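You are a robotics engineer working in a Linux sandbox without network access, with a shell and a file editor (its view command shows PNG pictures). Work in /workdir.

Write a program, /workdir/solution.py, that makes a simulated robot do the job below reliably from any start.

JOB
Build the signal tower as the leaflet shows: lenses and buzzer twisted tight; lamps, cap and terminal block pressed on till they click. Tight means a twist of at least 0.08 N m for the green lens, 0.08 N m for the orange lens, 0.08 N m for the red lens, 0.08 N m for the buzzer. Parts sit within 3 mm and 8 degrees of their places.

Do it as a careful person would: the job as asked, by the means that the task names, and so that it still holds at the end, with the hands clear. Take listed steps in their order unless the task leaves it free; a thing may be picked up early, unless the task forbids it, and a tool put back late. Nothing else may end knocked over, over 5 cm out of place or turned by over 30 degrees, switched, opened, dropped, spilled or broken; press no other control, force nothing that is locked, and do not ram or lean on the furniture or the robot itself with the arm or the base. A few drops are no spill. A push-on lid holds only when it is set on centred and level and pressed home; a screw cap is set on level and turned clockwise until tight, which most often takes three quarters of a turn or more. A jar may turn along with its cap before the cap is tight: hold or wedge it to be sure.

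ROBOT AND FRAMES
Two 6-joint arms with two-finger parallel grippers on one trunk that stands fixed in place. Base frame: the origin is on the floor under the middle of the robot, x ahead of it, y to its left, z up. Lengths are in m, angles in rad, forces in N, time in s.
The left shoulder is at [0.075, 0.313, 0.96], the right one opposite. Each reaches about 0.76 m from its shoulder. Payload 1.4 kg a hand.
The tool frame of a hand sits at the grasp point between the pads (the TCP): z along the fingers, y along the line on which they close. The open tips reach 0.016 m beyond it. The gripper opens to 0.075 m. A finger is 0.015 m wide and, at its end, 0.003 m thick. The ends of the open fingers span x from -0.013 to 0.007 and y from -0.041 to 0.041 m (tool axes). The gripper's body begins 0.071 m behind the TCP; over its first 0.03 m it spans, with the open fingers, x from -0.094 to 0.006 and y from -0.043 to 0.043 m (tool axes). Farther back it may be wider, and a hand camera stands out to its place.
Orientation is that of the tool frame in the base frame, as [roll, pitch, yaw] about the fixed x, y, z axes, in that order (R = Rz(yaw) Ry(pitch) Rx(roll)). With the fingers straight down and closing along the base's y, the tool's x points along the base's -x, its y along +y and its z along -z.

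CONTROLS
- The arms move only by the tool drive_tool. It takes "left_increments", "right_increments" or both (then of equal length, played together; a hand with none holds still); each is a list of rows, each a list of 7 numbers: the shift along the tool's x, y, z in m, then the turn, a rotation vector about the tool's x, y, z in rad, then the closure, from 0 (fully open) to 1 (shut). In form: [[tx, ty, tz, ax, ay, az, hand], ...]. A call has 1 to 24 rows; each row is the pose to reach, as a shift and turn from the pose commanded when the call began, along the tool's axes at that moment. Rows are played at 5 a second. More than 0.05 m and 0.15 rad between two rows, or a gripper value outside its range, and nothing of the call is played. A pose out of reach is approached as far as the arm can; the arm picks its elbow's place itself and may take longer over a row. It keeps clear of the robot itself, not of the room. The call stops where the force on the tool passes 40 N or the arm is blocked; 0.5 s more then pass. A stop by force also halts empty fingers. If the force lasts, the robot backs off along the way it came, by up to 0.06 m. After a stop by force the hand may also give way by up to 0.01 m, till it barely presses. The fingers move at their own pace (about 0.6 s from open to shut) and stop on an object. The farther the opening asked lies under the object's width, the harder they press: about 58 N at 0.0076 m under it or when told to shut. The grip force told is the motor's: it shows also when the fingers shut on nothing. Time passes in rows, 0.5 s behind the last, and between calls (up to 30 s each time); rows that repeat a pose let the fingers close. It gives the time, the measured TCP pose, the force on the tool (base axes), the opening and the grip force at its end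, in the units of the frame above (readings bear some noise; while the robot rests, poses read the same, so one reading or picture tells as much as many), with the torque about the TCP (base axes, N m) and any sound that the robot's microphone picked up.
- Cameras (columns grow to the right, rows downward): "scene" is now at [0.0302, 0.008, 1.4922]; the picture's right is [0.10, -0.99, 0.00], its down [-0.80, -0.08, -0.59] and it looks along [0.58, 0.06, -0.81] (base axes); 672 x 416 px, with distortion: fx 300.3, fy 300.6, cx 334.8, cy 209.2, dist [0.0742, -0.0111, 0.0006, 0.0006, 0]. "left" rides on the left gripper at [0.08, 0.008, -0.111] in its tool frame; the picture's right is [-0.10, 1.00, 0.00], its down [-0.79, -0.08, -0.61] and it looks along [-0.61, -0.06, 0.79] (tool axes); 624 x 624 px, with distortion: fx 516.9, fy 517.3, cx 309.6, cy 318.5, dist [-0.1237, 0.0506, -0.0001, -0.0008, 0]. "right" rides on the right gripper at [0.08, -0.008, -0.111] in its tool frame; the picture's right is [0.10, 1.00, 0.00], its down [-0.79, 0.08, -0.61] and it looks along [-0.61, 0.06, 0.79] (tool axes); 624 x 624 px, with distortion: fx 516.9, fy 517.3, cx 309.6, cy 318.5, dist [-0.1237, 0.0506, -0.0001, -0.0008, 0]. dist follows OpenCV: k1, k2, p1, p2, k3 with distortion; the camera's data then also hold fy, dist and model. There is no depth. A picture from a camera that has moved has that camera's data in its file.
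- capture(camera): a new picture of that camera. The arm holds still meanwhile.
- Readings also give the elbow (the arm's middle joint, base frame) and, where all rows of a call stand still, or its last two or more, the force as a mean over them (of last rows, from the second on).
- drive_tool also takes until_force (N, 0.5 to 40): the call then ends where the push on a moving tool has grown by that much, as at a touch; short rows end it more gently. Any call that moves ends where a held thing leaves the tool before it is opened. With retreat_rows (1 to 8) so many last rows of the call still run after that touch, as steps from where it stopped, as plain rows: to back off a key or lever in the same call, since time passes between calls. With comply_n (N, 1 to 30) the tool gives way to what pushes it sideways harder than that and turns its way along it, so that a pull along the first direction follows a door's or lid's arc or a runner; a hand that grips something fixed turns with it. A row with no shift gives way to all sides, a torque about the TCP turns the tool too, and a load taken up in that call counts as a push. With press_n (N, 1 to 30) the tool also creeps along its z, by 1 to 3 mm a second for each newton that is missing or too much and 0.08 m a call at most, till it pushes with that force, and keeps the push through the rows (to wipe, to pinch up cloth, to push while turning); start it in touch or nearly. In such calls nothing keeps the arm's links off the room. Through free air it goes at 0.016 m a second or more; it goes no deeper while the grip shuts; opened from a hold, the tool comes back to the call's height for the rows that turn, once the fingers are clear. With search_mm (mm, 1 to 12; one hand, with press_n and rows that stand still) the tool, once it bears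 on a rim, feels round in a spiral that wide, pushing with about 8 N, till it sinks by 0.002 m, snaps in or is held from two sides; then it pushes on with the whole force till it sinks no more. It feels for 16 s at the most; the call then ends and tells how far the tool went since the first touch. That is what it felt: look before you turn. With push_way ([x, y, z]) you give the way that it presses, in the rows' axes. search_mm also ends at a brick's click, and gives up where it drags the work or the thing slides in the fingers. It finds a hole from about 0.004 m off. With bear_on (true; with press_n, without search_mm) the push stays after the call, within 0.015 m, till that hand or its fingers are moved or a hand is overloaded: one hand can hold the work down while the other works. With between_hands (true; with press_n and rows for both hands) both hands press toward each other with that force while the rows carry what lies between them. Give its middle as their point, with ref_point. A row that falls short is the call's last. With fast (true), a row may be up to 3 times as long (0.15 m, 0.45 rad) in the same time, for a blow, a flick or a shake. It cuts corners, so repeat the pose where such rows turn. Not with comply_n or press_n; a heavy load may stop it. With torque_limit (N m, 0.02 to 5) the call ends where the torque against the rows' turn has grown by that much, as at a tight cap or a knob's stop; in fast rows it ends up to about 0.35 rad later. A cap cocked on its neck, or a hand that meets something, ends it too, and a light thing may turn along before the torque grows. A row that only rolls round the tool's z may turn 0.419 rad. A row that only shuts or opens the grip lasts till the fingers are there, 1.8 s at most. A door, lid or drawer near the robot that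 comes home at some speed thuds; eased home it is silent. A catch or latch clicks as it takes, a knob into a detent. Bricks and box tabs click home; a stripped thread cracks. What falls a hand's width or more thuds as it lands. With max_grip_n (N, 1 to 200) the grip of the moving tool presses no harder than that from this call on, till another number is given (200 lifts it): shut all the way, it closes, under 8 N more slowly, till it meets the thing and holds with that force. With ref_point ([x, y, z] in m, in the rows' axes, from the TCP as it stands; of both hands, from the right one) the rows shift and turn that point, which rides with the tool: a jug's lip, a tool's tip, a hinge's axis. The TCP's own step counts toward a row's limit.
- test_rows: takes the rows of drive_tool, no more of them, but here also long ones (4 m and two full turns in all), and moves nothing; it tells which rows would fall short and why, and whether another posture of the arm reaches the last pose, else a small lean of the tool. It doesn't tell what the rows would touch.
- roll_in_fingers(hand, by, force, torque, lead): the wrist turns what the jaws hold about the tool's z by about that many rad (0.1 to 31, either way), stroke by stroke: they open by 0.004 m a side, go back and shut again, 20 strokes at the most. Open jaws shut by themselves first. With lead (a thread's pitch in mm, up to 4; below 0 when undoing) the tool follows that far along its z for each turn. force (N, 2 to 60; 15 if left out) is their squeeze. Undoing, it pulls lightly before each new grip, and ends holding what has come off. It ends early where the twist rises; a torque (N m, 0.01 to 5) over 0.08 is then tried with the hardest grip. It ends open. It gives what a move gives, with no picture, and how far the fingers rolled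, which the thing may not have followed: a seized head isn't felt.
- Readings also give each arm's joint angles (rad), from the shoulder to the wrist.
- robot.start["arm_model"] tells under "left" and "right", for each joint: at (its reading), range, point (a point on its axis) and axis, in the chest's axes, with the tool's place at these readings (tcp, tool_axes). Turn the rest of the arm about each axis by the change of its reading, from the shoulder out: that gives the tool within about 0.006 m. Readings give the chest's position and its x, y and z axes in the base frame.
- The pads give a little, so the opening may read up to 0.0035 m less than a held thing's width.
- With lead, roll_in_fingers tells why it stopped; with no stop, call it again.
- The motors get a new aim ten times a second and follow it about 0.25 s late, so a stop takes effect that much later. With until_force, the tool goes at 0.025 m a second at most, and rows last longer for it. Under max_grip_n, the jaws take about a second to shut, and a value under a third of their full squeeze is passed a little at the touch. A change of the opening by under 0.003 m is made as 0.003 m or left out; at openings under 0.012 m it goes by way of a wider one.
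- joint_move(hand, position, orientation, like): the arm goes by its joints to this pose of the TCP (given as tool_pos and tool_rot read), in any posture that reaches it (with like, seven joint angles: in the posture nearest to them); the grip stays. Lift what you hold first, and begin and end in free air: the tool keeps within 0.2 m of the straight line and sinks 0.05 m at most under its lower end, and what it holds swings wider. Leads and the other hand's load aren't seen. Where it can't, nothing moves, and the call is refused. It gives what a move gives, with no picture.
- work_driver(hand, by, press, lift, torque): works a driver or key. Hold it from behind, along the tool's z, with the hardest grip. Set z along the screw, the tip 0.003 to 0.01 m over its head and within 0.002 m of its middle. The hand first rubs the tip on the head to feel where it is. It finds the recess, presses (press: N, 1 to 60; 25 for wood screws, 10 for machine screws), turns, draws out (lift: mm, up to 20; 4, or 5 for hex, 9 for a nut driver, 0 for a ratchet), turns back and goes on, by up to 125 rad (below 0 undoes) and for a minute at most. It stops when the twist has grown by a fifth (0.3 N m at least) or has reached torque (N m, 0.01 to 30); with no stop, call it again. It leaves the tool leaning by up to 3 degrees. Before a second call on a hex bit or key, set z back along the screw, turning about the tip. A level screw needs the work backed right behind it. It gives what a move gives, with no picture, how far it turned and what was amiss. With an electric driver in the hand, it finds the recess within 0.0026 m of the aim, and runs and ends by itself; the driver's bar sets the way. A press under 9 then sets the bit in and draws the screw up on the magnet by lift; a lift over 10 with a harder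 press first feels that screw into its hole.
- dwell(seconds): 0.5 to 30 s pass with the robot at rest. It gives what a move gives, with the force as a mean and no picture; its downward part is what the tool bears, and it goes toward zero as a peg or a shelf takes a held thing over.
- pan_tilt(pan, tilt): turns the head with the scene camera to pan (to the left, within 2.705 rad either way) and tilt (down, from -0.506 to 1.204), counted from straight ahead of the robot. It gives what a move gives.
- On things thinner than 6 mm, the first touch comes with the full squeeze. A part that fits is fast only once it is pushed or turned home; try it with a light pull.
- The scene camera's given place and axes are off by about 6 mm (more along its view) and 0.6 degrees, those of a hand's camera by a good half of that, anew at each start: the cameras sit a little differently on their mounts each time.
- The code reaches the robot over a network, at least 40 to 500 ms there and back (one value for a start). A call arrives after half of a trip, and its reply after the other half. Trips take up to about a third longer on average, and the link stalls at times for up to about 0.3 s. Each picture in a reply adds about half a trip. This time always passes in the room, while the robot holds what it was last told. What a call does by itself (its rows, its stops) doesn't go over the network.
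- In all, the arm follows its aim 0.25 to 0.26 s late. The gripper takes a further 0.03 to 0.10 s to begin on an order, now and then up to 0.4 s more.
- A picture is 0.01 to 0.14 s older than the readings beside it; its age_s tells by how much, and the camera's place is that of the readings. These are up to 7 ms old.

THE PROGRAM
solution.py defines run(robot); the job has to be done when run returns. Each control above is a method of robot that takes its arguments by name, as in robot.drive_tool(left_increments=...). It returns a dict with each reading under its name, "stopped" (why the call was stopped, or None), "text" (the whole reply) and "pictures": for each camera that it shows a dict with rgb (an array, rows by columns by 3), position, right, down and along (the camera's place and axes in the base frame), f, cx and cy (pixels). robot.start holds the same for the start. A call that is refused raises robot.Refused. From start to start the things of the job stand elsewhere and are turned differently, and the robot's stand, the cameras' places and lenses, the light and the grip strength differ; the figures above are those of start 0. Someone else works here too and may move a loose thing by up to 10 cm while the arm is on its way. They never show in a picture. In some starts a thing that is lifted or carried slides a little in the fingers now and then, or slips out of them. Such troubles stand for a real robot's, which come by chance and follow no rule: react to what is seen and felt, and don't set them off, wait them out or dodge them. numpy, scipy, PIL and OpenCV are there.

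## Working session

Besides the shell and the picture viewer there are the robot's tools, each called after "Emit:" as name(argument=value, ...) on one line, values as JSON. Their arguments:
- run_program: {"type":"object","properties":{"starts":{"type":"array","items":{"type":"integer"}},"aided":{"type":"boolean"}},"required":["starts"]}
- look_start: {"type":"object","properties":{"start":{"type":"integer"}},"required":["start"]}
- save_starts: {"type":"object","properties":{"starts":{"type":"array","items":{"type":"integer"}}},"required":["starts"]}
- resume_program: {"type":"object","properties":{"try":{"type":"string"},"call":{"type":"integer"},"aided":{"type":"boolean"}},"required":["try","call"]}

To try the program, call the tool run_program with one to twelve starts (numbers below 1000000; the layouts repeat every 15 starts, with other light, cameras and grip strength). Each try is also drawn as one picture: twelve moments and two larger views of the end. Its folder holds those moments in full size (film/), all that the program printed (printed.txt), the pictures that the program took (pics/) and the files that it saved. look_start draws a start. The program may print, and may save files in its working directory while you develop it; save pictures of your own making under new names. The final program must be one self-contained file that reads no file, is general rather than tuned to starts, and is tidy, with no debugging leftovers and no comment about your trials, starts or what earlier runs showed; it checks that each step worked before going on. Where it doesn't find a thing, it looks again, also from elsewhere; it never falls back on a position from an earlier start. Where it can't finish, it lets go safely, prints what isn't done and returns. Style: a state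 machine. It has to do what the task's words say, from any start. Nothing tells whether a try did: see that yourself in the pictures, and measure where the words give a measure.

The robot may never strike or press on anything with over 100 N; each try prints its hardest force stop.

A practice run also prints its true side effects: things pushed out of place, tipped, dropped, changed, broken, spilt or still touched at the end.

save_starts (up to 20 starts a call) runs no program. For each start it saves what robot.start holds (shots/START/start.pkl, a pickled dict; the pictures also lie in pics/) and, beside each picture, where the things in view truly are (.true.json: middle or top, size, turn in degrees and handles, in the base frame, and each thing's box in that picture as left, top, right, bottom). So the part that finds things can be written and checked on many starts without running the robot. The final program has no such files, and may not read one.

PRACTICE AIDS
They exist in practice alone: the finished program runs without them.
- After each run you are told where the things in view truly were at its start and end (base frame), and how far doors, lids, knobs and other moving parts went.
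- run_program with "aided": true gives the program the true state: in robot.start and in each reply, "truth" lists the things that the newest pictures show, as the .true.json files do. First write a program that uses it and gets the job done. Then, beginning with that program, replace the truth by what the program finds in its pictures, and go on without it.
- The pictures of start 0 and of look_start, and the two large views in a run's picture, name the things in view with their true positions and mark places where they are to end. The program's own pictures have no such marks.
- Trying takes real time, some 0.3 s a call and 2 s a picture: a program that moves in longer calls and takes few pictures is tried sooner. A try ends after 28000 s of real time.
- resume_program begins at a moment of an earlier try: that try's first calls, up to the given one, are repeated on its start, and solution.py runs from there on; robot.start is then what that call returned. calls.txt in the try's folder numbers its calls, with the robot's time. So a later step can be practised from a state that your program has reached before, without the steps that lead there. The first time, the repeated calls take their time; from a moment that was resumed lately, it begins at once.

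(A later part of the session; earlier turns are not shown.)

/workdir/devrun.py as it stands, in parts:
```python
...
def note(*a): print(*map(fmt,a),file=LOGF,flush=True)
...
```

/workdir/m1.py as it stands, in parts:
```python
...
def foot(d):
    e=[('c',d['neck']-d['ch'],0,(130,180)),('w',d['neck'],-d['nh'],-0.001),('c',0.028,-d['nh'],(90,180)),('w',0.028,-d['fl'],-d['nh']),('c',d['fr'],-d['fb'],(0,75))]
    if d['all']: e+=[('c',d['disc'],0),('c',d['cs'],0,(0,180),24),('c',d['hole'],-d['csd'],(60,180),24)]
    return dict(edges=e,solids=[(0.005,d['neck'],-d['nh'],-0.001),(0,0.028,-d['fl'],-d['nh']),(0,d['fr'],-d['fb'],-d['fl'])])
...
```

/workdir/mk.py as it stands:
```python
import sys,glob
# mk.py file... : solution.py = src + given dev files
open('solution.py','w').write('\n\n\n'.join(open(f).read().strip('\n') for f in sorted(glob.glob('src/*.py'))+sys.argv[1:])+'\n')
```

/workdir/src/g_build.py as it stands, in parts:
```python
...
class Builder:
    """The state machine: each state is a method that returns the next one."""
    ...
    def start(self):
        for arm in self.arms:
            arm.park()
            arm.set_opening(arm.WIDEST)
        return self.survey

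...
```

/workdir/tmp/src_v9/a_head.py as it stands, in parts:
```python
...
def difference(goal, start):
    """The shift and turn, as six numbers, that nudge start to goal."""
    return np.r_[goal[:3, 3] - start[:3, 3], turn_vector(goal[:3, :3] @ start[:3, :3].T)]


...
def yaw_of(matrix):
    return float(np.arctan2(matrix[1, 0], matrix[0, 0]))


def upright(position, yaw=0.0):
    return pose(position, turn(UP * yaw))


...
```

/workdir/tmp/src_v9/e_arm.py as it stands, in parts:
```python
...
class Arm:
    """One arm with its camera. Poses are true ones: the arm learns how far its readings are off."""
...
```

```bash
cd /workdir; cat devrun.py; cat exp10.py | head -40; cat lg.sh; sed -n 1,77p src/a_head.py
```

```text
# ================= dev only
import pickle, time, traceback, os
LOGF=open('dev.txt','w'); FITS=[]; CNT=dict(pic=0,call=0); B=None
def fmt(x):
    if isinstance(x,np.ndarray) and x.shape==(6,): return '[%.1f %.1f %.1f|%.1f %.1f %.1f]'%(*(x[:3]*1e3),*np.degrees(x[3:]))
    if isinstance(x,np.ndarray): return '['+' '.join('%.1f'%v for v in x.ravel()*1e3)+']'
    if isinstance(x,float): return '%.3g'%x
    return str(x)
def note(*a): print(*map(fmt,a),file=LOGF,flush=True)
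def keep(view,shape,guess,f,args,who,t):
    FITS.append(dict(n=len(FITS),pic=CNT['pic'],who=who,cam=view.place,side=CNT.get('side'),shape=vars(shape),covers=[(vars(s),p.copy()) for s,p in view.covers],guess=guess.copy(),place=f.place,args=args,support=f.support,score=f.score,step=B.done))
    note('  fit',len(FITS)-1,who,difference(f.place,guess),'sup %.2f sc %.2f n %d %.1fs'%(f.support,f.score,f.count,time.process_time()-t)); return f
_locate=locate
def locate(view,shape,guess,shift,tilt,spin=0.0,**k):
    t=time.process_time(); return keep(view,shape,guess,_locate(view,shape,guess,shift,tilt,spin,**k),(shift,tilt,spin),traceback.extract_stack(limit=2)[0].name,t)
_refine=refine
def refine(view,shape,place,guess,*a,**k):
    t=time.process_time(); f=_refine(view,shape,place,guess,*a,**k); who=traceback.extract_stack(limit=2)[0].name
    return keep(view,shape,guess,f,None,who,t) if who in('check',) else f
SKIP=('stops so far','left_','right_','chest','head','time','left joints','right joints')
class Wrap:
    def __init__(s,r): s.r=r; s.start=r.start; s.Refused=r.Refused; s.last=None
    def __getattr__(s,name):
        def call(**k):
            CNT['call']+=1; r=getattr(s.r,name)(**k)
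            if name=='capture':
                CNT['pic']+=1; CNT['side']=k['camera']; s.truth=r.get('truth')
                if k['camera']=='scene': note('  scene pic',CNT['pic'])
            else:
                s.last=r; extra=[l[:90] for l in r['text'].split('\n') if not l.startswith(SKIP)]
                if extra: note('  !!',CNT['call'],name,extra,*([] if not B.plan else ['tool',B.arm.tool[:3,3],'w',r[B.arm.side+'_grip_width']]))
            return r
        return call
def wrap_state(name):
    f=getattr(Builder,name)
    def g(self):
        note('##',name,self.done,self.step.kind.name,'call',CNT['call'],'foot',self.foot[:2,3])
        try: r=f(self)
        except Exception as e: note('  XX',name,self.done,self.step.kind.name,repr(e)[:130]); raise
        if name in('choose','approach') and self.plan: note('  plan',self.arm.side,self.plan.pitch,self.plan.take,self.plan.put,'part',self.part[:3,3],yaw_of(self.part))
        if name in('take','line_up','seat','press','back_off') and self.held is not None: state(self,name)
        return r
    setattr(Builder,name,g)
_settle=Arm.settle
def settle(self,goal,*a,**k):
    c=CNT['call']; _settle(self,goal,*a,**k); note('  settle',CNT['call']-c,difference(self.tool,goal),'trim',self.trim)
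Arm.settle=settle
_learn=Arm.learn
def learn(self,place,height,*a):
    e=self.errors[:16].copy(); r=_learn(self,place,height,*a)
    if (e==self.errors[:16]).all(): note('  REJECT',self.side,'dz',(place[2,3]-height)*1e3,'tilt',np.degrees(tilt_between(place[:3,2],UP)))
    return r
Arm.learn=learn
JL=[]
_rows=Arm.play_rows
def play_rows(self,commands,**k):
    a0=self.aim.copy(); m0=self.motors.copy()
    try: _rows(self,commands,**k)
    finally:
        st=[f.name for f in traceback.extract_stack()]
        JL.append(dict(side=self.side,call=CNT['call'],a0=a0,m0=m0,cmd=np.array(commands),m1=self.motors.copy(),st=st[-8:-1],F=B.robot.last[self.side+'_wrist_force'],w=self.opening,g=self.squeeze,step=B.done,held=B.held is not None))
Arm.play_rows=play_rows
_push=Arm.push
def push(self,goal,force):
    r=_push(self,goal,force); state(B,'push %d %s'%(force,r)); return r
Arm.push=push
_relax=Arm.relax
def relax(self):
    if traceback.extract_stack(limit=2)[0].name=='twist': state(B,'stroke')
    _relax(self)
Arm.relax=relax
def state(b,tag):
    a=b.arm; r=b.robot.last; s=a.side
    d=difference(a.tool@b.held,b.tool_for(0)@b.held)
    note('   ',tag,d,'F',r[s+'_wrist_force'],'Tz',r[s+'_ft_torque'][2],'w',r[s+'_grip_width'],r[s+'_grip_force'])
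def run(robot):
    global B
    for n in STATES:
        if hasattr(Builder,n): wrap_state(n)
    b=B=Builder(Wrap(robot))
    try: PREP(b); b.run()
    finally:
        for a in b.arms: note(a.side,'off',np.degrees(a.errors[:6]).round(1).tolist(),'gain',(a.errors[6:12]*100).round(1).tolist(),'play',a.errors[12])
        note('END done',b.done); pickle.dump(FITS,open('fits.pkl','wb')); pickle.dump((JL,{a.side:vars(a.chain) for a in b.arms}),open('joints.pkl','wb'))
STATES='start survey calibrate choose approach take bring line_up seat press back_off put_back tamp regrip twist release check recover give_up make_room move_foot look_on_tower'.split()
def PREP(b): pass

_slide=Arm.slide
def slide(self,goal,floor):
    c=CNT['call']; r=_slide(self,goal,floor); h=turn(UP*B.plan.put); d=difference(self.tool@B.held,B.tool_for(0)@B.held)
    note('    slide',r,CNT['call']-c,h.T@d[:3]); return r
Arm.slide=slide

_take_hold=Builder.take_hold
def take_hold(self,place):
    try: _take_hold(self,place)
    finally:
        h=turn(UP*heading_of(self.arm.tool)); tip=carry(self.arm.tool,FINGERTIP)
        note('   hold w',self.arm.opening*1e3,'tip-part (heading frame)',h.T@(tip-place[:3,3]),'pitch',self.plan.pitch,'take-yaw',np.degrees(wrap(heading_of(self.arm.tool)-yaw_of(place),np.pi)))
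Builder.take_hold=take_hold

_rock=Arm.rock
def rock(self,goal,centre):
    state(B,'before rock'); _rock(self,goal,centre); state(B,'rock '+self.heard)
Arm.rock=rock

# dev test of the recovery: the program itself opens the fingers during a carry
DROP=dict(at=None,done=set())
_bring=Builder.bring
def bring(self):
    k=self.step.kind
    if self.done not in DROP['done'] and k.width>0.05:
        DROP['done'].add(self.done); u=DROP['rng'].random()
        DROP['at']=None if u<0.3 else DROP['rng'].uniform(0.8,1.0) if u<0.75 else DROP['rng'].uniform(0.15,0.75)
    try: return _bring(self)
    finally: DROP['at']=None
Builder.bring=bring
_rows2=Arm.play_rows
def play_rows2(self,commands,**k):
    if DROP['at'] is not None and self is B.arm and len(commands)>12:
        n=min(int(DROP['at']*len(commands)),len(commands)-2); DROP['at']=None
        first=max(0,n-20)
        if first: _rows2(self,commands[:first])
        cs=commands[first:n+2]; back=inverse(self.aim_pose); places=[self.chain.place(a) for a in cs]
        rows=[[*carry(back,p[:3,3]),*turn_vector(back[:3,:3]@p[:3,:3]),1.0 if i<len(cs)-3 else 0.0] for i,p in enumerate(places)]
        r=self.robot.drive_tool(**{self.side+'_increments':np.array(rows).tolist()}); self.closure=0.0
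        self.aim,self.aim_pose=cs[-1],places[-1]; self.take_readings(r)
        note('  >> DROP',B.done,B.step.kind.name,'at',(self.tool@B.held)[:3,3]-B.home()[:3,3])
        raise Setback('test drop')
    _rows2(self,commands,**k)
Arm.play_rows=play_rows2
def PREP(b): DROP['rng']=np.random.default_rng(int(abs(b.robot.start['left_tool_pos'][0])*1e4)+int(b.robot.start['pictures']['left']['rgb'][::7,::7].sum()))
#!/bin/bash
# lg.sh run [extra exclude]
grep -v "\['stops so far: [0-9]*'\]" runs/$1*/dev.txt | grep -v "^  settle\|^  plan${2:+\\|$2}" | cut -c1-170
"""Builds the signal tower of the leaflet with two arms, guided by the hand cameras."""
import copy
import itertools
from contextlib import suppress
from dataclasses import dataclass, field, replace

import cv2
import numpy as np
from numpy.lib.stride_tricks import sliding_window_view
from scipy.spatial import ConvexHull
from scipy.spatial.transform import Rotation

MM = 0.001
UP = np.array([0.0, 0.0, 1.0])


# ---------------------------------------------------------------- poses (4 x 4 matrices)

def pose(position=(0, 0, 0), axes=None):
    matrix = np.eye(4)
    matrix[:3, 3] = position
    if axes is not None:
        matrix[:3, :3] = axes
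    return matrix


def turn(vector):
    vector = np.asarray(vector, float)
    return cv2.Rodrigues(vector)[0] if vector.ndim == 1 else Rotation.from_rotvec(vector).as_matrix()


def turn_vector(axes):
    return cv2.Rodrigues(np.ascontiguousarray(axes))[0].ravel()


def inverse(matrix):
    return pose(-matrix[:3, :3].T @ matrix[:3, 3], matrix[:3, :3].T)


def carry(matrix, points):
    return np.asarray(points) @ matrix[:3, :3].T + matrix[:3, 3]


def nudged(matrix, shift=(0, 0, 0), rotation=(0, 0, 0)):
    """The pose shifted and turned about its own origin, both along the outer axes."""
    return pose(matrix[:3, 3] + shift, turn(rotation) @ matrix[:3, :3])


def difference(goal, start):
    """The shift and turn, as six numbers, that nudge start to goal."""
    return np.r_[goal[:3, 3] - start[:3, 3], turn_vector(goal[:3, :3] @ start[:3, :3].T)]


def unit(vector):
    return vector / (np.linalg.norm(vector, axis=-1, keepdims=True) + 1e-12)


def wrap(angle, period=2 * np.pi):
    return (angle + period / 2) % period - period / 2


def tilt_between(a, b):
    return float(np.arccos(np.clip(a @ b, -1, 1)))


def yaw_of(matrix):
    return float(np.arctan2(matrix[1, 0], matrix[0, 0]))


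def upright(position, yaw=0.0):
    return pose(position, turn(UP * yaw))


def tool_axes(heading, pitch):
    """Fingers down, leaning toward the heading by pitch, and closing level across it."""
    return turn(UP * heading) @ turn([0, -pitch, 0]) @ np.diag([-1.0, 1.0, -1.0])
```

```bash
cd /workdir; cat > exp11.py <<'E'

# dev test of the foot's move: it is forced, and the job ends after the first step
MOVES=[(-0.06,0,-0.8),(-0.028,-0.028,0),(0,0,0.4),(0.04,0,0.4),(-0.04,0,-0.4),(-0.042,-0.042,0.8)]
_choose=Builder.choose
def choose(self):
    if self.done>=1: return self.finish
    r=_choose(self)
    if not hasattr(self,'forced'):
        self.forced=True; m=MOVES[self.pick]
        self.target=upright(self.foot[:3,3]+[m[0],m[1],0],yaw_of(self.foot)+m[2]); note('  >> FORCED',m,'from',self.foot[:2,3],np.degrees(yaw_of(self.foot)),'to',self.target[:2,3],np.degrees(yaw_of(self.target)))
        print('forced',m,self.foot[:2,3].round(3),np.degrees(yaw_of(self.foot)).round(),'->',self.target[:2,3].round(3),np.degrees(yaw_of(self.target)).round())
        return self.move_foot
    return r
Builder.choose=choose
_drag=Arm.drag
def drag(self,goal,width):
    c=CNT['call']; r=_drag(self,goal,width); note('  drag',r,CNT['call']-c,difference(self.tool,goal),'w',self.opening); return r
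Arm.drag=drag
def PREP(b): b.pick=int(b.robot.start['pictures']['left']['rgb'][::7,::7].sum())%len(MOVES)
E
python3 mk.py devrun.py exp11.py; sed -n '/def move_foot/,/def approach/p' src/g_build.py
```

```text
    def move_foot(self):
        """Takes the foot by its post, and draws and turns it on the bench."""
        posts = [*itertools.chain(*self.obstacles()), (carry(self.foot, HEADER_AT + UP * 0.018), 0.019)]
        rise = self.tower()[1][2, 3] - FOOT.top + 0.05
        angle = wrap(yaw_of(self.target) - yaw_of(self.foot))

        def hold(foot, turned=0.0):
            heading = arm.chain.bearing(self.target[:3, 3]) + swing - angle / 2 + turned
            return grasp_pose(foot[:3, 3], 0.026, heading, pitch)

        for pitch, swing, arm in itertools.product(PITCHES, SWINGS, self.arms):
            if hand_is_clear(hold(self.foot), 0.072, posts, 0.002) and all(
                    arm.reaches_over(tool, rise, 0.02)
                    for tool in (hold(self.foot), hold(self.target), hold(self.target, angle))):
                break
        else:
            raise Setback("the foot is out of reach")
        arm.expect(self.foot[:3, 3], 0.01)
        arm.set_opening(arm.WIDEST)
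        for spare, shift in ((0.02, 0.03), (0.0, 0.006)):
            self.go_over(arm, backed(hold(self.foot), rise + spare, 0.015 + spare))
            self.see_tower(arm, arm.look(), shift, 0.06)
        arm.travel(backed(hold(self.foot), rise - 0.015))
        arm.settle(hold(self.foot), 1.5 * MM, 2 * MM)
        arm.grip(40)
        if not arm.drag(hold(self.target), FOOT.width):
            raise Setback("the foot doesn't come along")
        arm.move(*(hold(self.target, turned) for turned in np.linspace(0, angle, 7)), force=4 * UP, pace=0.4)
        self.foot = self.target
        raise Setback("the foot had to be moved")

    def approach(self):
```

Emit:
run_program(starts=[0,3,4,5,7,11,13,14])

```text
start 0: the program ran to its end; ended at 188 s after 92 calls; force stops 0; side effects: none; picture: runs/043_start0/film.png
truly, at the start (base frame, m): tower foot middle [0.528, 0.088, 0.765], turned 159.0 degrees; joint ring middle [0.44, -0.107, 0.769], turned -76.0 degrees; joint ring middle [0.483, -0.278, 0.769], turned -76.0 degrees; joint ring middle [0.517, -0.088, 0.769], turned -76.0 degrees; joint ring middle [0.561, -0.258, 0.769], turned -76.0 degrees; green lamp middle [0.474, 0.488, 0.774], turned -84.0 degrees; green lens middle [0.657, 0.33, 0.781], turned -84.0 degrees; orange lamp middle [0.492, 0.313, 0.774], turned -84.0 degrees; orange lens middle [0.563, 0.409, 0.781], turned -84.0 degrees; red lamp middle [0.483, 0.4, 0.774], turned -84.0 degrees; red lens middle [0.638, 0.505, 0.781], turned -84.0 degrees; buzzer middle [0.6, -0.067, 0.776], turned -76.0 degrees; tower cap middle [0.643, -0.238, 0.767], turned -76.0 degrees; terminal block middle [0.461, -0.192, 0.765], turned -76.0 degrees; tower fittings board middle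 [0.539, -0.173, 0.753], turned -76.0 degrees; tower parts board middle [0.563, 0.409, 0.75], turned -84.0 degrees
truly, at the end (base frame, m): tower foot middle [0.506, 0.066, 0.765], turned 164.0 degrees; joint ring middle [0.44, -0.107, 0.769], turned -76.0 degrees; joint ring middle [0.483, -0.278, 0.769], turned -76.0 degrees; joint ring middle [0.517, -0.088, 0.769], turned -76.0 degrees; joint ring middle [0.561, -0.258, 0.769], turned -76.0 degrees; green lamp middle [0.474, 0.488, 0.774], turned -84.0 degrees; green lens middle [0.657, 0.33, 0.781], turned -84.0 degrees; orange lamp middle [0.492, 0.313, 0.774], turned -84.0 degrees; orange lens middle [0.563, 0.409, 0.781], turned -84.0 degrees; red lamp middle [0.483, 0.4, 0.774], turned -84.0 degrees; red lens middle [0.638, 0.505, 0.781], turned -84.0 degrees; buzzer middle [0.6, -0.067, 0.776], turned -76.0 degrees; tower cap middle [0.643, -0.238, 0.767], turned -76.0 degrees; terminal block middle [0.466, 0.113, 0.768], turned -16.0 degrees; tower parts board middle [0.563, 0.409, 0.75], turned -84.0 degrees; tower fittings board middle [0.539, -0.173, 0.753], turned -76.0 degrees
forced (-0.028, -0.028, 0) [0.532 0.087] 158.0 -> [0.504 0.059] 158.0
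terminal block: the foot had to be moved
Not done: joint ring, green lamp, green lens, joint ring, orange lamp, orange lens, joint ring, red lamp, red lens, joint ring, buzzer, cap

start 3: the program ran to its end; ended at 174 s after 81 calls; force stops 0; side effects: none; picture: runs/043_start3/film.png
truly, at the start (base frame, m): tower foot middle [0.555, 0.013, 0.765], turned -5.0 degrees; joint ring middle [0.363, -0.243, 0.769], turned -66.0 degrees; joint ring middle [0.433, -0.404, 0.769], turned -66.0 degrees; joint ring middle [0.436, -0.211, 0.769], turned -66.0 degrees; joint ring middle [0.506, -0.373, 0.769], turned -66.0 degrees; green lamp middle [0.463, 0.366, 0.774], turned -85.0 degrees; green lens middle [0.641, 0.204, 0.781], turned -85.0 degrees; orange lamp middle [0.477, 0.19, 0.774], turned -85.0 degrees; red lamp middle [0.47, 0.278, 0.774], turned -85.0 degrees; red lens middle [0.627, 0.379, 0.781], turned -85.0 degrees; buzzer middle [0.514, -0.177, 0.776], turned -66.0 degrees; terminal block middle [0.398, -0.324, 0.765], turned -66.0 degrees; tower fittings board middle [0.471, -0.292, 0.753], turned -66.0 degrees; tower parts board middle [0.549, 0.285, 0.75], turned -85.0 degrees
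truly, at the end (base frame, m): tower foot middle [0.586, 0.009, 0.765], turned 12.0 degrees; joint ring middle [0.363, -0.243, 0.769], turned -66.0 degrees; joint ring middle [0.433, -0.404, 0.769], turned -66.0 degrees; joint ring middle [0.436, -0.211, 0.769], turned -66.0 degrees; joint ring middle [0.506, -0.373, 0.769], turned -66.0 degrees; green lamp middle [0.463, 0.366, 0.774], turned -85.0 degrees; green lens middle [0.641, 0.204, 0.781], turned -85.0 degrees; orange lamp middle [0.477, 0.19, 0.774], turned -85.0 degrees; orange lens middle [0.549, 0.285, 0.781], turned -85.0 degrees; red lamp middle [0.47, 0.278, 0.774], turned -85.0 degrees; red lens middle [0.627, 0.379, 0.781], turned -85.0 degrees; buzzer middle [0.514, -0.177, 0.776], turned -66.0 degrees; tower cap middle [0.584, -0.338, 0.767], turned -66.0 degrees; terminal block middle [0.644, -0.013, 0.768], turned 11.0 degrees; tower fittings board middle [0.471, -0.292, 0.753], turned -66.0 degrees; tower parts board middle [0.549, 0.285, 0.75], turned -85.0 degrees
forced (0.04, 0, 0.4) [0.558 0.013] -5.0 -> [0.598 0.013] 18.0
terminal block: the foot had to be moved
Not done: joint ring, green lamp, green lens, joint ring, orange lamp, orange lens, joint ring, red lamp, red lens, joint ring, buzzer, cap

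start 4: the program ran to its end; ended at 227 s after 109 calls; force stops 0; side effects: none; picture: runs/043_start4/film.png
truly, at the start (base frame, m): tower foot middle [0.422, 0.141, 0.765], turned 67.0 degrees; joint ring middle [0.407, -0.098, 0.769], turned -107.0 degrees; joint ring middle [0.356, -0.266, 0.769], turned -107.0 degrees; joint ring middle [0.483, -0.121, 0.769], turned -107.0 degrees; joint ring middle [0.433, -0.289, 0.769], turned -107.0 degrees; green lamp middle [0.397, 0.518, 0.774], turned -97.0 degrees; green lens middle [0.54, 0.324, 0.781], turned -97.0 degrees; orange lamp middle [0.376, 0.343, 0.774], turned -97.0 degrees; orange lens middle [0.466, 0.421, 0.781], turned -97.0 degrees; red lamp middle [0.387, 0.431, 0.774], turned -97.0 degrees; red lens middle [0.561, 0.498, 0.781], turned -97.0 degrees; buzzer middle [0.565, -0.145, 0.776], turned -107.0 degrees; tower cap middle [0.514, -0.314, 0.767], turned -107.0 degrees; terminal block middle [0.382, -0.182, 0.765], turned -107.0 degrees; tower fittings board middle [0.458, -0.205, 0.753], turned -107.0 degrees; tower parts board middle [0.466, 0.421, 0.75], turned -97.0 degrees
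truly, at the end (base frame, m): tower foot middle [0.459, 0.14, 0.765], turned 86.0 degrees; joint ring middle [0.407, -0.098, 0.769], turned -107.0 degrees; joint ring middle [0.356, -0.266, 0.769], turned -107.0 degrees; joint ring middle [0.483, -0.121, 0.769], turned -107.0 degrees; joint ring middle [0.433, -0.289, 0.769], turned -107.0 degrees; green lamp middle [0.397, 0.518, 0.774], turned -97.0 degrees; green lens middle [0.54, 0.324, 0.781], turned -97.0 degrees; orange lamp middle [0.376, 0.343, 0.774], turned -97.0 degrees; orange lens middle [0.466, 0.421, 0.781], turned -97.0 degrees; red lamp middle [0.387, 0.431, 0.774], turned -97.0 degrees; red lens middle [0.561, 0.498, 0.781], turned -97.0 degrees; buzzer middle [0.565, -0.145, 0.776], turned -107.0 degrees; tower cap middle [0.514, -0.314, 0.767], turned -107.0 degrees; terminal block middle [0.496, 0.189, 0.768], turned -95.0 degrees; tower parts board middle [0.466, 0.421, 0.75], turned -97.0 degrees; tower fittings board middle [0.458, -0.205, 0.753], turned -107.0 degrees
forced (0.04, 0, 0.4) [0.425 0.141] 71.0 -> [0.465 0.141] 94.0
terminal block: the foot had to be moved
Not done: joint ring, green lamp, green lens, joint ring, orange lamp, orange lens, joint ring, red lamp, red lens, joint ring, buzzer, cap

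start 5: the program ran to its end; ended at 152 s after 75 calls; force stops 0; side effects: none; picture: runs/043_start5/film.png
truly, at the start (base frame, m): tower foot middle [0.502, 0.197, 0.765], turned 89.0 degrees; joint ring middle [0.355, 0.052, 0.769], turned -99.0 degrees; joint ring middle [0.327, -0.122, 0.769], turned -99.0 degrees; joint ring middle [0.434, 0.039, 0.769], turned -99.0 degrees; joint ring middle [0.406, -0.134, 0.769], turned -99.0 degrees; green lamp middle [0.418, 0.546, 0.774], turned -89.0 degrees; green lens middle [0.585, 0.371, 0.781], turned -89.0 degrees; orange lamp middle [0.42, 0.37, 0.774], turned -89.0 degrees; orange lens middle [0.499, 0.458, 0.781], turned -89.0 degrees; red lamp middle [0.419, 0.458, 0.774], turned -89.0 degrees; red lens middle [0.583, 0.547, 0.781], turned -89.0 degrees; buzzer middle [0.518, 0.026, 0.776], turned -99.0 degrees; tower cap middle [0.49, -0.148, 0.767], turned -99.0 degrees; terminal block middle [0.341, -0.035, 0.765], turned -99.0 degrees; tower parts board middle [0.499, 0.458, 0.75], turned -89.0 degrees; tower fittings board middle [0.42, -0.048, 0.753], turned -99.0 degrees
truly, at the end (base frame, m): tower foot middle [0.501, 0.196, 0.765], turned 106.0 degrees; joint ring middle [0.355, 0.052, 0.769], turned -99.0 degrees; joint ring middle [0.327, -0.122, 0.769], turned -99.0 degrees; joint ring middle [0.434, 0.039, 0.769], turned -99.0 degrees; joint ring middle [0.406, -0.134, 0.769], turned -99.0 degrees; green lamp middle [0.418, 0.546, 0.774], turned -89.0 degrees; green lens middle [0.585, 0.371, 0.781], turned -89.0 degrees; orange lamp middle [0.42, 0.37, 0.774], turned -89.0 degrees; orange lens middle [0.499, 0.458, 0.781], turned -89.0 degrees; red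 lamp middle [0.419, 0.458, 0.774], turned -89.0 degrees; red lens middle [0.583, 0.547, 0.781], turned -89.0 degrees; buzzer middle [0.518, 0.026, 0.776], turned -99.0 degrees; tower cap middle [0.49, -0.148, 0.767], turned -99.0 degrees; terminal block middle [0.519, 0.255, 0.768], turned -75.0 degrees; tower parts board middle [0.499, 0.458, 0.75], turned -89.0 degrees; tower fittings board middle [0.42, -0.048, 0.753], turned -99.0 degrees
forced (0, 0, 0.4) [0.504 0.197] 86.0 -> [0.504 0.197] 109.0
terminal block: the foot had to be moved
Not done: joint ring, green lamp, green lens, joint ring, orange lamp, orange lens, joint ring, red lamp, red lens, joint ring, buzzer, cap

start 7: the program ran to its end; ended at 210 s after 85 calls; force stops 0; side effects: none; picture: runs/043_start7/film.png
truly, at the start (base frame, m): tower foot middle [0.522, 0.024, 0.765], turned -128.0 degrees; joint ring middle [0.451, -0.171, 0.769], turned -94.0 degrees; joint ring middle [0.439, -0.347, 0.769], turned -94.0 degrees; joint ring middle [0.531, -0.177, 0.769], turned -94.0 degrees; joint ring middle [0.518, -0.352, 0.769], turned -94.0 degrees; green lamp middle [0.426, 0.4, 0.774], turned -71.0 degrees; green lens middle [0.639, 0.287, 0.781], turned -71.0 degrees; orange lamp middle [0.483, 0.233, 0.774], turned -71.0 degrees; orange lens middle [0.53, 0.343, 0.781], turned -71.0 degrees; red lamp middle [0.455, 0.317, 0.774], turned -71.0 degrees; red lens middle [0.582, 0.453, 0.781], turned -71.0 degrees; buzzer middle [0.616, -0.183, 0.776], turned -94.0 degrees; tower cap middle [0.604, -0.358, 0.767], turned -94.0 degrees; terminal block middle [0.445, -0.259, 0.765], turned -94.0 degrees; tower fittings board middle [0.525, -0.265, 0.753],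 turned -94.0 degrees; tower parts board middle [0.53, 0.343, 0.75], turned -71.0 degrees
truly, at the end (base frame, m): tower foot middle [0.47, -0.015, 0.765], turned -86.0 degrees; joint ring middle [0.451, -0.171, 0.769], turned -94.0 degrees; joint ring middle [0.439, -0.347, 0.769], turned -94.0 degrees; joint ring middle [0.531, -0.177, 0.769], turned -94.0 degrees; joint ring middle [0.518, -0.352, 0.769], turned -94.0 degrees; green lamp middle [0.426, 0.4, 0.774], turned -71.0 degrees; green lens middle [0.639, 0.287, 0.781], turned -71.0 degrees; orange lamp middle [0.483, 0.233, 0.774], turned -71.0 degrees; orange lens middle [0.53, 0.343, 0.781], turned -71.0 degrees; red lamp middle [0.455, 0.317, 0.774], turned -71.0 degrees; red lens middle [0.582, 0.453, 0.781], turned -71.0 degrees; buzzer middle [0.616, -0.183, 0.776], turned -94.0 degrees; tower cap middle [0.604, -0.358, 0.767], turned -94.0 degrees; terminal block middle [0.44, -0.069, 0.768], turned -86.0 degrees; tower fittings board middle [0.525, -0.265, 0.753], turned -94.0 degrees; tower parts board middle [0.53, 0.343, 0.75], turned -71.0 degrees
forced (-0.042, -0.042, 0.8) [0.527 0.023] -126.0 -> [ 0.485 -0.019] -81.0
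terminal block: the foot had to be moved
Not done: joint ring, green lamp, green lens, joint ring, orange lamp, orange lens, joint ring, red lamp, red lens, joint ring, buzzer, cap

start 11: the program ran to its end; ended at 202 s after 90 calls; force stops 0; side effects: none; picture: runs/043_start11/film.png
truly, at the start (base frame, m): tower foot middle [0.57, 0.077, 0.765], turned -40.0 degrees; joint ring middle [0.375, -0.14, 0.769], turned -85.0 degrees; joint ring middle [0.391, -0.315, 0.769], turned -85.0 degrees; joint ring middle [0.455, -0.133, 0.769], turned -85.0 degrees; joint ring middle [0.471, -0.308, 0.769], turned -85.0 degrees; green lamp middle [0.457, 0.472, 0.774], turned -86.0 degrees; green lens middle [0.634, 0.309, 0.781], turned -86.0 degrees; orange lamp middle [0.47, 0.297, 0.774], turned -86.0 degrees; orange lens middle [0.543, 0.39, 0.781], turned -86.0 degrees; red lamp middle [0.463, 0.385, 0.774], turned -86.0 degrees; red lens middle [0.621, 0.484, 0.781], turned -86.0 degrees; buzzer middle [0.539, -0.125, 0.776], turned -85.0 degrees; tower cap middle [0.555, -0.3, 0.767], turned -85.0 degrees; terminal block middle [0.383, -0.228, 0.765], turned -85.0 degrees; tower fittings board middle [0.463, -0.22, 0.753], turned -85.0 degrees; tower parts board middle [0.543, 0.39, 0.75], turned -86.0 degrees
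truly, at the end (base frame, m): tower foot middle [0.457, 0.032, 0.765], turned -53.0 degrees; joint ring middle [0.375, -0.14, 0.769], turned -85.0 degrees; joint ring middle [0.391, -0.315, 0.769], turned -85.0 degrees; joint ring middle [0.455, -0.133, 0.769], turned -85.0 degrees; joint ring middle [0.471, -0.308, 0.769], turned -85.0 degrees; green lamp middle [0.457, 0.472, 0.774], turned -86.0 degrees; green lens middle [0.634, 0.309, 0.781], turned -86.0 degrees; orange lamp middle [0.47, 0.297, 0.774], turned -86.0 degrees; orange lens middle [0.543, 0.39, 0.781], turned -86.0 degrees; red lamp middle [0.463, 0.385, 0.774], turned -86.0 degrees; red lens middle [0.621, 0.484, 0.781], turned -86.0 degrees; buzzer middle [0.539, -0.125, 0.776], turned -85.0 degrees; tower cap middle [0.555, -0.3, 0.767], turned -85.0 degrees; terminal block middle [0.46, -0.03, 0.768], turned -53.0 degrees; tower fittings board middle [0.463, -0.22, 0.753], turned -85.0 degrees; tower parts board middle [0.543, 0.39, 0.75], turned -86.0 degrees
terminal block: the tower isn't where it was
forced (-0.04, 0, -0.4) [0.487 0.029] -36.0 -> [0.447 0.029] -59.0
terminal block: the foot had to be moved
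Not done: joint ring, green lamp, green lens, joint ring, orange lamp, orange lens, joint ring, red lamp, red lens, joint ring, buzzer, cap

start 13: the program ran to its end; ended at 242 s after 98 calls; force stops 0; side effects: none; picture: runs/043_start13/film.png
truly, at the start (base frame, m): tower foot middle [0.57, 0.03, 0.765], turned 36.0 degrees; joint ring middle [0.464, -0.145, 0.769], turned -113.0 degrees; joint ring middle [0.394, -0.306, 0.769], turned -113.0 degrees; joint ring middle [0.538, -0.177, 0.769], turned -113.0 degrees; joint ring middle [0.468, -0.338, 0.769], turned -113.0 degrees; green lamp middle [0.421, 0.371, 0.774], turned -79.0 degrees; green lens middle [0.617, 0.231, 0.781], turned -79.0 degrees; orange lamp middle [0.455, 0.199, 0.774], turned -79.0 degrees; orange lens middle [0.517, 0.3, 0.781], turned -79.0 degrees; red lamp middle [0.438, 0.285, 0.774], turned -79.0 degrees; red lens middle [0.583, 0.403, 0.781], turned -79.0 degrees; buzzer middle [0.615, -0.21, 0.776], turned -113.0 degrees; tower cap middle [0.545, -0.372, 0.767], turned -113.0 degrees; terminal block middle [0.429, -0.225, 0.765], turned -113.0 degrees; tower fittings board middle [0.502, -0.257, 0.753], turned -113.0 degrees; tower parts board middle [0.517, 0.3, 0.75], turned -79.0 degrees
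truly, at the end (base frame, m): tower foot middle [0.538, 0.034, 0.765], turned 19.0 degrees; joint ring middle [0.464, -0.145, 0.769], turned -113.0 degrees; joint ring middle [0.394, -0.306, 0.769], turned -113.0 degrees; joint ring middle [0.538, -0.177, 0.769], turned -113.0 degrees; joint ring middle [0.468, -0.338, 0.769], turned -113.0 degrees; green lamp middle [0.421, 0.371, 0.774], turned -79.0 degrees; green lens middle [0.617, 0.231, 0.781], turned -79.0 degrees; orange lamp middle [0.455, 0.199, 0.774], turned -79.0 degrees; orange lens middle [0.517, 0.3, 0.781], turned -79.0 degrees; red lamp middle [0.438, 0.285, 0.774], turned -79.0 degrees; red lens middle [0.583, 0.403, 0.781], turned -79.0 degrees; buzzer middle [0.615, -0.21, 0.776], turned -113.0 degrees; tower cap middle [0.545, -0.372, 0.767], turned -113.0 degrees; terminal block middle [0.598, 0.019, 0.768], turned -160.0 degrees; tower fittings board middle [0.502, -0.257, 0.753], turned -113.0 degrees; tower parts board middle [0.517, 0.3, 0.75], turned -79.0 degrees
forced (-0.04, 0, -0.4) [0.572 0.031] 38.0 -> [0.532 0.031] 15.0
terminal block: the foot had to be moved
Not done: joint ring, green lamp, green lens, joint ring, orange lamp, orange lens, joint ring, red lamp, red lens, joint ring, buzzer, cap

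start 14: the program ran to its end; ended at 173 s after 84 calls; force stops 0; side effects: none; picture: runs/043_start14/film.png
truly, at the start (base frame, m): tower foot middle [0.488, 0.16, 0.765], turned 161.0 degrees; joint ring middle [0.334, -0.022, 0.769], turned -89.0 degrees; joint ring middle [0.337, -0.197, 0.769], turned -89.0 degrees; joint ring middle [0.414, -0.02, 0.769], turned -89.0 degrees; joint ring middle [0.417, -0.196, 0.769], turned -89.0 degrees; green lamp middle [0.365, 0.51, 0.774], turned -84.0 degrees; green lens middle [0.548, 0.353, 0.781], turned -84.0 degrees; orange lamp middle [0.384, 0.335, 0.774], turned -84.0 degrees; orange lens middle [0.454, 0.431, 0.781], turned -84.0 degrees; red lamp middle [0.374, 0.422, 0.774], turned -84.0 degrees; red lens middle [0.529, 0.528, 0.781], turned -84.0 degrees; buzzer middle [0.499, -0.018, 0.776], turned -89.0 degrees; tower cap middle [0.502, -0.194, 0.767], turned -89.0 degrees; terminal block middle [0.335, -0.109, 0.765], turned -89.0 degrees; tower parts board middle [0.454, 0.431, 0.75], turned -84.0 degrees; tower fittings board middle [0.415, -0.108, 0.753], turned -89.0 degrees
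truly, at the end (base frame, m): tower foot middle [0.454, 0.164, 0.765], turned 142.0 degrees; joint ring middle [0.334, -0.022, 0.769], turned -89.0 degrees; joint ring middle [0.337, -0.197, 0.769], turned -89.0 degrees; joint ring middle [0.414, -0.02, 0.769], turned -89.0 degrees; joint ring middle [0.417, -0.196, 0.769], turned -89.0 degrees; green lamp middle [0.365, 0.51, 0.774], turned -84.0 degrees; green lens middle [0.548, 0.353, 0.781], turned -84.0 degrees; orange lamp middle [0.384, 0.335, 0.774], turned -84.0 degrees; orange lens middle [0.454, 0.431, 0.781], turned -84.0 degrees; red lamp middle [0.374, 0.422, 0.774], turned -84.0 degrees; red lens middle [0.529, 0.528, 0.781], turned -84.0 degrees; buzzer middle [0.499, -0.018, 0.776], turned -89.0 degrees; tower cap middle [0.502, -0.194, 0.767], turned -89.0 degrees; terminal block middle [0.434, 0.223, 0.768], turned -37.0 degrees; tower parts board middle [0.454, 0.431, 0.75], turned -84.0 degrees; tower fittings board middle [0.415, -0.108, 0.753], turned -89.0 degrees
forced (-0.04, 0, -0.4) [0.493 0.16 ] 159.0 -> [0.453 0.16 ] 136.0
terminal block: the foot had to be moved
Not done: joint ring, green lamp, green lens, joint ring, orange lamp, orange lens, joint ring, red lamp, red lens, joint ring, buzzer, cap
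```

```bash
cd /workdir; grep -h "drag\|FORCED\|XX\|!!" runs/043_*/dev.txt | grep -v "stops so far: [0-9]*'\]" | cut -c1-170 | head -60; cat > exp12.py <<'E'

# dev test of the foot's move: it is forced when the tower is partly built
MOVES=[(-0.04,0),(-0.028,-0.028),(0.02,0),(-0.028,0.028)]
_choose=Builder.choose
def choose(self):
    r=_choose(self)
    if self.done in self.at:
        self.at.remove(self.done); m=MOVES[(self.pick+len(self.at))%4]
        self.target=upright(self.stand+[m[0],m[1],0],yaw_of(self.foot)); note('  >> FORCED',self.done,m,'from',self.foot[:2,3],'to',self.target[:2,3])
        print('forced',self.done,m,self.foot[:2,3].round(3),'->',self.target[:2,3].round(3))
        return self.move_foot
    return r
Builder.choose=choose
_drag=Arm.drag
def drag(self,goal,width):
    c=CNT['call']; r=_drag(self,goal,width); note('  drag',r,CNT['call']-c,difference(self.tool,goal),'w',self.opening); return r
Arm.drag=drag
def PREP(b):
    b.pick=int(b.robot.start['pictures']['left']['rgb'][::7,::7].sum())%4; b.at=[[1,6,11],[2,7,12],[3,8,10],[4,5,9]][b.pick]
E
python3 mk.py devrun.py exp12.py
```

```text
  >> FORCED (-0.028, -0.028, 0) from [532.4 86.9] 158 to [504.4 58.9] 158
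  drag True 6 [2.7 2.3 -0.2|-0.5 0.0 0.9] w 0.0547
  XX move_foot 0 terminal block Setback('the foot had to be moved')
  !! 86 drive_tool ['heard: snap'] tool [460.9 116.9 786.4] w 0.013
  XX calibrate 0 terminal block Setback("the tower isn't where it was")
  >> FORCED (-0.04, 0, -0.4) from [487.5 28.5] -36.5 to [447.5 28.5] -59.4
  drag True 5 [6.4 -0.6 -0.4|-0.4 -0.4 0.2] w 0.0554
  XX move_foot 0 terminal block Setback('the foot had to be moved')
  !! 84 drive_tool ['heard: snap'] tool [458.5 -35.3 786.1] w 0.0331
  >> FORCED (-0.04, 0, -0.4) from [571.7 31.0] 37.8 to [531.7 31.0] 14.9
  drag True 5 [8.8 -0.3 0.6|-0.3 -0.0 0.5] w 0.0557
  XX move_foot 0 terminal block Setback('the foot had to be moved')
  !! 92 drive_tool ['heard: snap'] tool [595.6 18.8 785.1] w 0.013
  >> FORCED (-0.04, 0, -0.4) from [492.9 160.0] 159 to [452.9 160.0] 136
  drag True 5 [0.4 -0.1 -0.3|0.0 0.5 0.1] w 0.0548
  XX move_foot 0 terminal block Setback('the foot had to be moved')
  !! 78 drive_tool ['heard: snap'] tool [439.4 219.3 786.6] w 0.013
  >> FORCED (0.04, 0, 0.4) from [558.1 12.5] -5.26 to [598.1 12.5] 17.7
  drag True 4 [-9.9 1.2 0.2|0.2 -0.3 0.1] w 0.0549
  XX move_foot 0 terminal block Setback('the foot had to be moved')
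  !! 75 drive_tool ['heard: snap'] tool [640.4 -15.1 784.8] w 0.0129
  >> FORCED (0.04, 0, 0.4) from [424.6 141.2] 71.1 to [464.6 141.2] 94
  drag True 4 [1.0 -0.4 2.1|-0.0 -0.8 -0.0] w 0.055
  XX move_foot 0 terminal block Setback('the foot had to be moved')
  !! 103 drive_tool ['heard: snap'] tool [496.8 180.6 782.8] w 0.0129
  >> FORCED (0, 0, 0.4) from [504.4 197.2] 85.9 to [504.4 197.2] 109
  drag True 0 [-1.3 -0.5 0.0|-0.2 -0.3 0.1] w 0.0557
  XX move_foot 0 terminal block Setback('the foot had to be moved')
  !! 69 drive_tool ['heard: snap'] tool [521.3 255.6 785.6] w 0.013
  >> FORCED (-0.042, -0.042, 0.8) from [526.8 23.1] -126 to [484.8 -18.9] -80.5
  drag True 8 [7.2 6.6 -0.2|-0.5 0.1 0.8] w 0.0548
  XX move_foot 0 terminal block Setback('the foot had to be moved')
  !! 79 drive_tool ['heard: snap'] tool [444.8 -69.1 786.3] w 0.033
```

Emit:
run_program(starts=[1,2,6,12])

```text
start 1: the program ran to its end; ended at 1260 s after 619 calls; force stops 0; side effects: none; picture: runs/044_start1/film.png
truly, at the start (base frame, m): tower foot middle [0.527, 0.091, 0.765], turned -75.0 degrees; joint ring middle [0.362, -0.21, 0.769], turned -63.0 degrees; joint ring middle [0.441, -0.367, 0.769], turned -63.0 degrees; joint ring middle [0.433, -0.174, 0.769], turned -63.0 degrees; joint ring middle [0.512, -0.331, 0.769], turned -63.0 degrees; green lamp middle [0.384, 0.463, 0.774], turned -91.0 degrees; green lens middle [0.546, 0.285, 0.781], turned -91.0 degrees; orange lamp middle [0.381, 0.287, 0.774], turned -91.0 degrees; orange lens middle [0.462, 0.374, 0.781], turned -91.0 degrees; red lamp middle [0.382, 0.375, 0.774], turned -91.0 degrees; red lens middle [0.549, 0.46, 0.781], turned -91.0 degrees; buzzer middle [0.509, -0.136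, 0.776], turned -63.0 degrees; tower cap middle [0.588, -0.293, 0.767], turned -63.0 degrees; terminal block middle [0.401, -0.288, 0.765], turned -63.0 degrees; tower parts board middle [0.462, 0.374, 0.75], turned -91.0 degrees; tower fittings board middle [0.473, -0.252, 0.753], turned -63.0 degrees
truly, at the end (base frame, m): tower foot middle [0.499, 0.112, 0.765], turned -80.0 degrees; joint ring middle [0.499, 0.111, 0.82], turned -29.0 degrees; joint ring middle [0.499, 0.112, 0.894], turned 7.0 degrees; joint ring middle [0.498, 0.112, 0.782], turned -54.0 degrees; joint ring middle [0.499, 0.112, 0.857], turned 5.0 degrees; green lens middle [0.499, 0.112, 0.807], turned 61.0 degrees; orange lens middle [0.499, 0.112, 0.844], turned 50.0 degrees; red lens middle [0.499, 0.112, 0.881], turned 46.0 degrees; buzzer middle [0.499, 0.112, 0.913], turned 135.0 degrees; tower cap middle [0.499, 0.112, 0.93], turned -21.0 degrees; terminal block middle [0.475, 0.054, 0.768], turned -79.0 degrees; tower parts board middle [0.462, 0.374, 0.75], turned -91.0 degrees; tower fittings board middle [0.473, -0.252, 0.753], turned -63.0 degrees
forced 3 (-0.04, 0) [0.529 0.09 ] -> [0.497 0.094]
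green lens: the foot had to be moved
green lens: it isn't where it was
forced 8 (-0.028, 0.028) [0.509 0.095] -> [0.509 0.122]
red lamp: the foot had to be moved
forced 10 (0.02, 0) [0.509 0.113] -> [0.557 0.094]
joint ring: the foot is out of reach
The tower is built.

start 2: the program ran to its end; ended at 1168 s after 607 calls; force stops 0; side effects: none; picture: runs/044_start2/film.png
truly, at the start (base frame, m): tower foot middle [0.506, 0.043, 0.765], turned -104.0 degrees; joint ring middle [0.382, -0.191, 0.769], turned -74.0 degrees; joint ring middle [0.429, -0.36, 0.769], turned -74.0 degrees; joint ring middle [0.46, -0.169, 0.769], turned -74.0 degrees; joint ring middle [0.506, -0.339, 0.769], turned -74.0 degrees; green lamp middle [0.382, 0.385, 0.774], turned -91.0 degrees; green lens middle [0.545, 0.206, 0.781], turned -91.0 degrees; orange lamp middle [0.38, 0.209, 0.774], turned -91.0 degrees; orange lens middle [0.461, 0.295, 0.781], turned -91.0 degrees; red lamp middle [0.381, 0.297, 0.774], turned -91.0 degrees; red lens middle [0.547, 0.382, 0.781], turned -91.0 degrees; buzzer middle [0.541, -0.146, 0.776], turned -74.0 degrees; tower cap middle [0.588, -0.316, 0.767], turned -74.0 degrees; terminal block middle [0.406, -0.275, 0.765], turned -74.0 degrees; tower fittings board middle [0.483, -0.254, 0.753], turned -74.0 degrees; tower parts board middle [0.461, 0.295, 0.75], turned -91.0 degrees
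truly, at the end (base frame, m): tower foot middle [0.515, 0.052, 0.765], turned -105.0 degrees; joint ring middle [0.516, 0.052, 0.82], turned -48.0 degrees; joint ring middle [0.515, 0.052, 0.894], turned -76.0 degrees; joint ring middle [0.515, 0.052, 0.782], turned -54.0 degrees; joint ring middle [0.516, 0.052, 0.857], turned -52.0 degrees; green lens middle [0.515, 0.052, 0.807], turned 72.0 degrees; orange lens middle [0.515, 0.052, 0.844], turned 62.0 degrees; red lamp middle [0.514, 0.053, 0.88], turned -119.0 degrees; red lens middle [0.515, 0.052, 0.881], turned 49.0 degrees; buzzer middle [0.515, 0.052, 0.913], turned 125.0 degrees; tower cap middle [0.515, 0.052, 0.93], turned -36.0 degrees; terminal block middle [0.469, 0.01, 0.768], turned -105.0 degrees; tower fittings board middle [0.483, -0.254, 0.753], turned -74.0 degrees; tower parts board middle [0.461, 0.295, 0.75], turned -91.0 degrees
forced 2 (-0.028, 0.028) [0.508 0.044] -> [0.477 0.073]
green lamp: the foot had to be moved
forced 7 (0.02, 0) [0.487 0.066] -> [0.525 0.045]
joint ring: the foot had to be moved
forced 12 (-0.028, -0.028) [0.52  0.054] -> [0.477 0.017]
cap: the foot is out of reach
The tower is built.

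start 6: the program ran to its end; ended at 1210 s after 603 calls; force stops 0; side effects: none; picture: runs/044_start6/film.png
truly, at the start (base frame, m): tower foot middle [0.521, 0.022, 0.765], turned 3.0 degrees; joint ring middle [0.415, -0.26, 0.769], turned -76.0 degrees; joint ring middle [0.459, -0.431, 0.769], turned -76.0 degrees; joint ring middle [0.493, -0.24, 0.769], turned -76.0 degrees; joint ring middle [0.537, -0.411, 0.769], turned -76.0 degrees; green lamp middle [0.453, 0.415, 0.774], turned -102.0 degrees; green lens middle [0.576, 0.207, 0.781], turned -102.0 degrees; orange lamp middle [0.415, 0.243, 0.774], turned -102.0 degrees; orange lens middle [0.512, 0.311, 0.781], turned -102.0 degrees; red lamp middle [0.434, 0.329, 0.774], turned -102.0 degrees; red lens middle [0.614, 0.379, 0.781], turned -102.0 degrees; buzzer middle [0.575, -0.219, 0.776], turned -76.0 degrees; tower cap middle [0.619, -0.39, 0.767], turned -76.0 degrees; terminal block middle [0.437, -0.345, 0.765], turned -76.0 degrees; tower parts board middle [0.512, 0.311, 0.75], turned -102.0 degrees; tower fittings board middle [0.515, -0.325, 0.753], turned -76.0 degrees
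truly, at the end (base frame, m): tower foot middle [0.493, 0.006, 0.765], turned 2.0 degrees; joint ring middle [0.493, 0.006, 0.82], turned -55.0 degrees; joint ring middle [0.492, 0.006, 0.894], turned 1.0 degrees; joint ring middle [0.493, 0.005, 0.782], turned -56.0 degrees; joint ring middle [0.492, 0.006, 0.857], turned -53.0 degrees; green lens middle [0.493, 0.006, 0.807], turned 55.0 degrees; orange lens middle [0.493, 0.006, 0.844], turned 40.0 degrees; red lamp middle [0.492, 0.006, 0.879], turned -142.0 degrees; red lens middle [0.493, 0.006, 0.881], turned 35.0 degrees; buzzer middle [0.493, 0.006, 0.913], turned 130.0 degrees; tower cap middle [0.493, 0.006, 0.93], turned -27.0 degrees; terminal block middle [0.546, -0.027, 0.768], turned 2.0 degrees; tower fittings board middle [0.515, -0.325, 0.753], turned -76.0 degrees; tower parts board middle [0.512, 0.311, 0.75], turned -102.0 degrees
forced 1 (0.02, 0) [0.523 0.022] -> [0.536 0.026]
joint ring: the foot had to be moved
forced 6 (-0.028, -0.028) [0.525 0.023] -> [ 0.488 -0.002]
orange lens: the foot had to be moved
forced 11 (-0.04, 0) [0.494 0.008] -> [0.476 0.026]
buzzer: the foot is out of reach
The tower is built.

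start 12: the program ran to its end; ended at 1260 s after 630 calls; force stops 0; side effects: none; picture: runs/044_start12/film.png
truly, at the start (base frame, m): tower foot middle [0.477, 0.096, 0.765], turned -41.0 degrees; joint ring middle [0.485, -0.115, 0.769], turned -109.0 degrees; joint ring middle [0.427, -0.281, 0.769], turned -109.0 degrees; joint ring middle [0.561, -0.141, 0.769], turned -109.0 degrees; joint ring middle [0.503, -0.307, 0.769], turned -109.0 degrees; green lamp middle [0.468, 0.518, 0.774], turned -95.0 degrees; green lens middle [0.618, 0.329, 0.781], turned -95.0 degrees; orange lamp middle [0.453, 0.342, 0.774], turned -95.0 degrees; orange lens middle [0.54, 0.423, 0.781], turned -95.0 degrees; red lamp middle [0.461, 0.43, 0.774], turned -95.0 degrees; red lens middle [0.632, 0.504, 0.781], turned -95.0 degrees; buzzer middle [0.641, -0.169, 0.776], turned -109.0 degrees; tower cap middle [0.584, -0.335, 0.767], turned -109.0 degrees; terminal block middle [0.456, -0.198, 0.765], turned -109.0 degrees; tower fittings board middle [0.532, -0.224, 0.753], turned -109.0 degrees; tower parts board middle [0.54, 0.423, 0.75], turned -95.0 degrees
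truly, at the end (base frame, m): tower foot middle [0.484, 0.103, 0.765], turned -43.0 degrees; joint ring middle [0.485, 0.102, 0.782], turned -104.0 degrees; joint ring middle [0.484, 0.103, 0.857], turned -52.0 degrees; joint ring middle [0.485, 0.102, 0.82], turned -101.0 degrees; joint ring middle [0.484, 0.102, 0.894], turned -47.0 degrees; green lens middle [0.484, 0.103, 0.807], turned 56.0 degrees; orange lens middle [0.484, 0.103, 0.844], turned 45.0 degrees; red lamp middle [0.484, 0.103, 0.879], turned -140.0 degrees; red lens middle [0.484, 0.103, 0.881], turned 35.0 degrees; buzzer middle [0.484, 0.103, 0.913], turned 100.0 degrees; tower cap middle [0.484, 0.103, 0.93], turned -62.0 degrees; terminal block middle [0.5, 0.043, 0.768], turned -43.0 degrees; tower parts board middle [0.54, 0.423, 0.75], turned -95.0 degrees; tower fittings board middle [0.532, -0.224, 0.753], turned -109.0 degrees
forced 2 (-0.028, 0.028) [0.478 0.097] -> [0.446 0.129]
green lamp: the foot had to be moved
green lens: it isn't home
orange lens: it isn't home
forced 7 (0.02, 0) [0.454 0.12 ] -> [0.494 0.101]
joint ring: the foot had to be moved
forced 12 (-0.028, -0.028) [0.487 0.105] -> [0.446 0.073]
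cap: the foot is out of reach
The tower is built.
```

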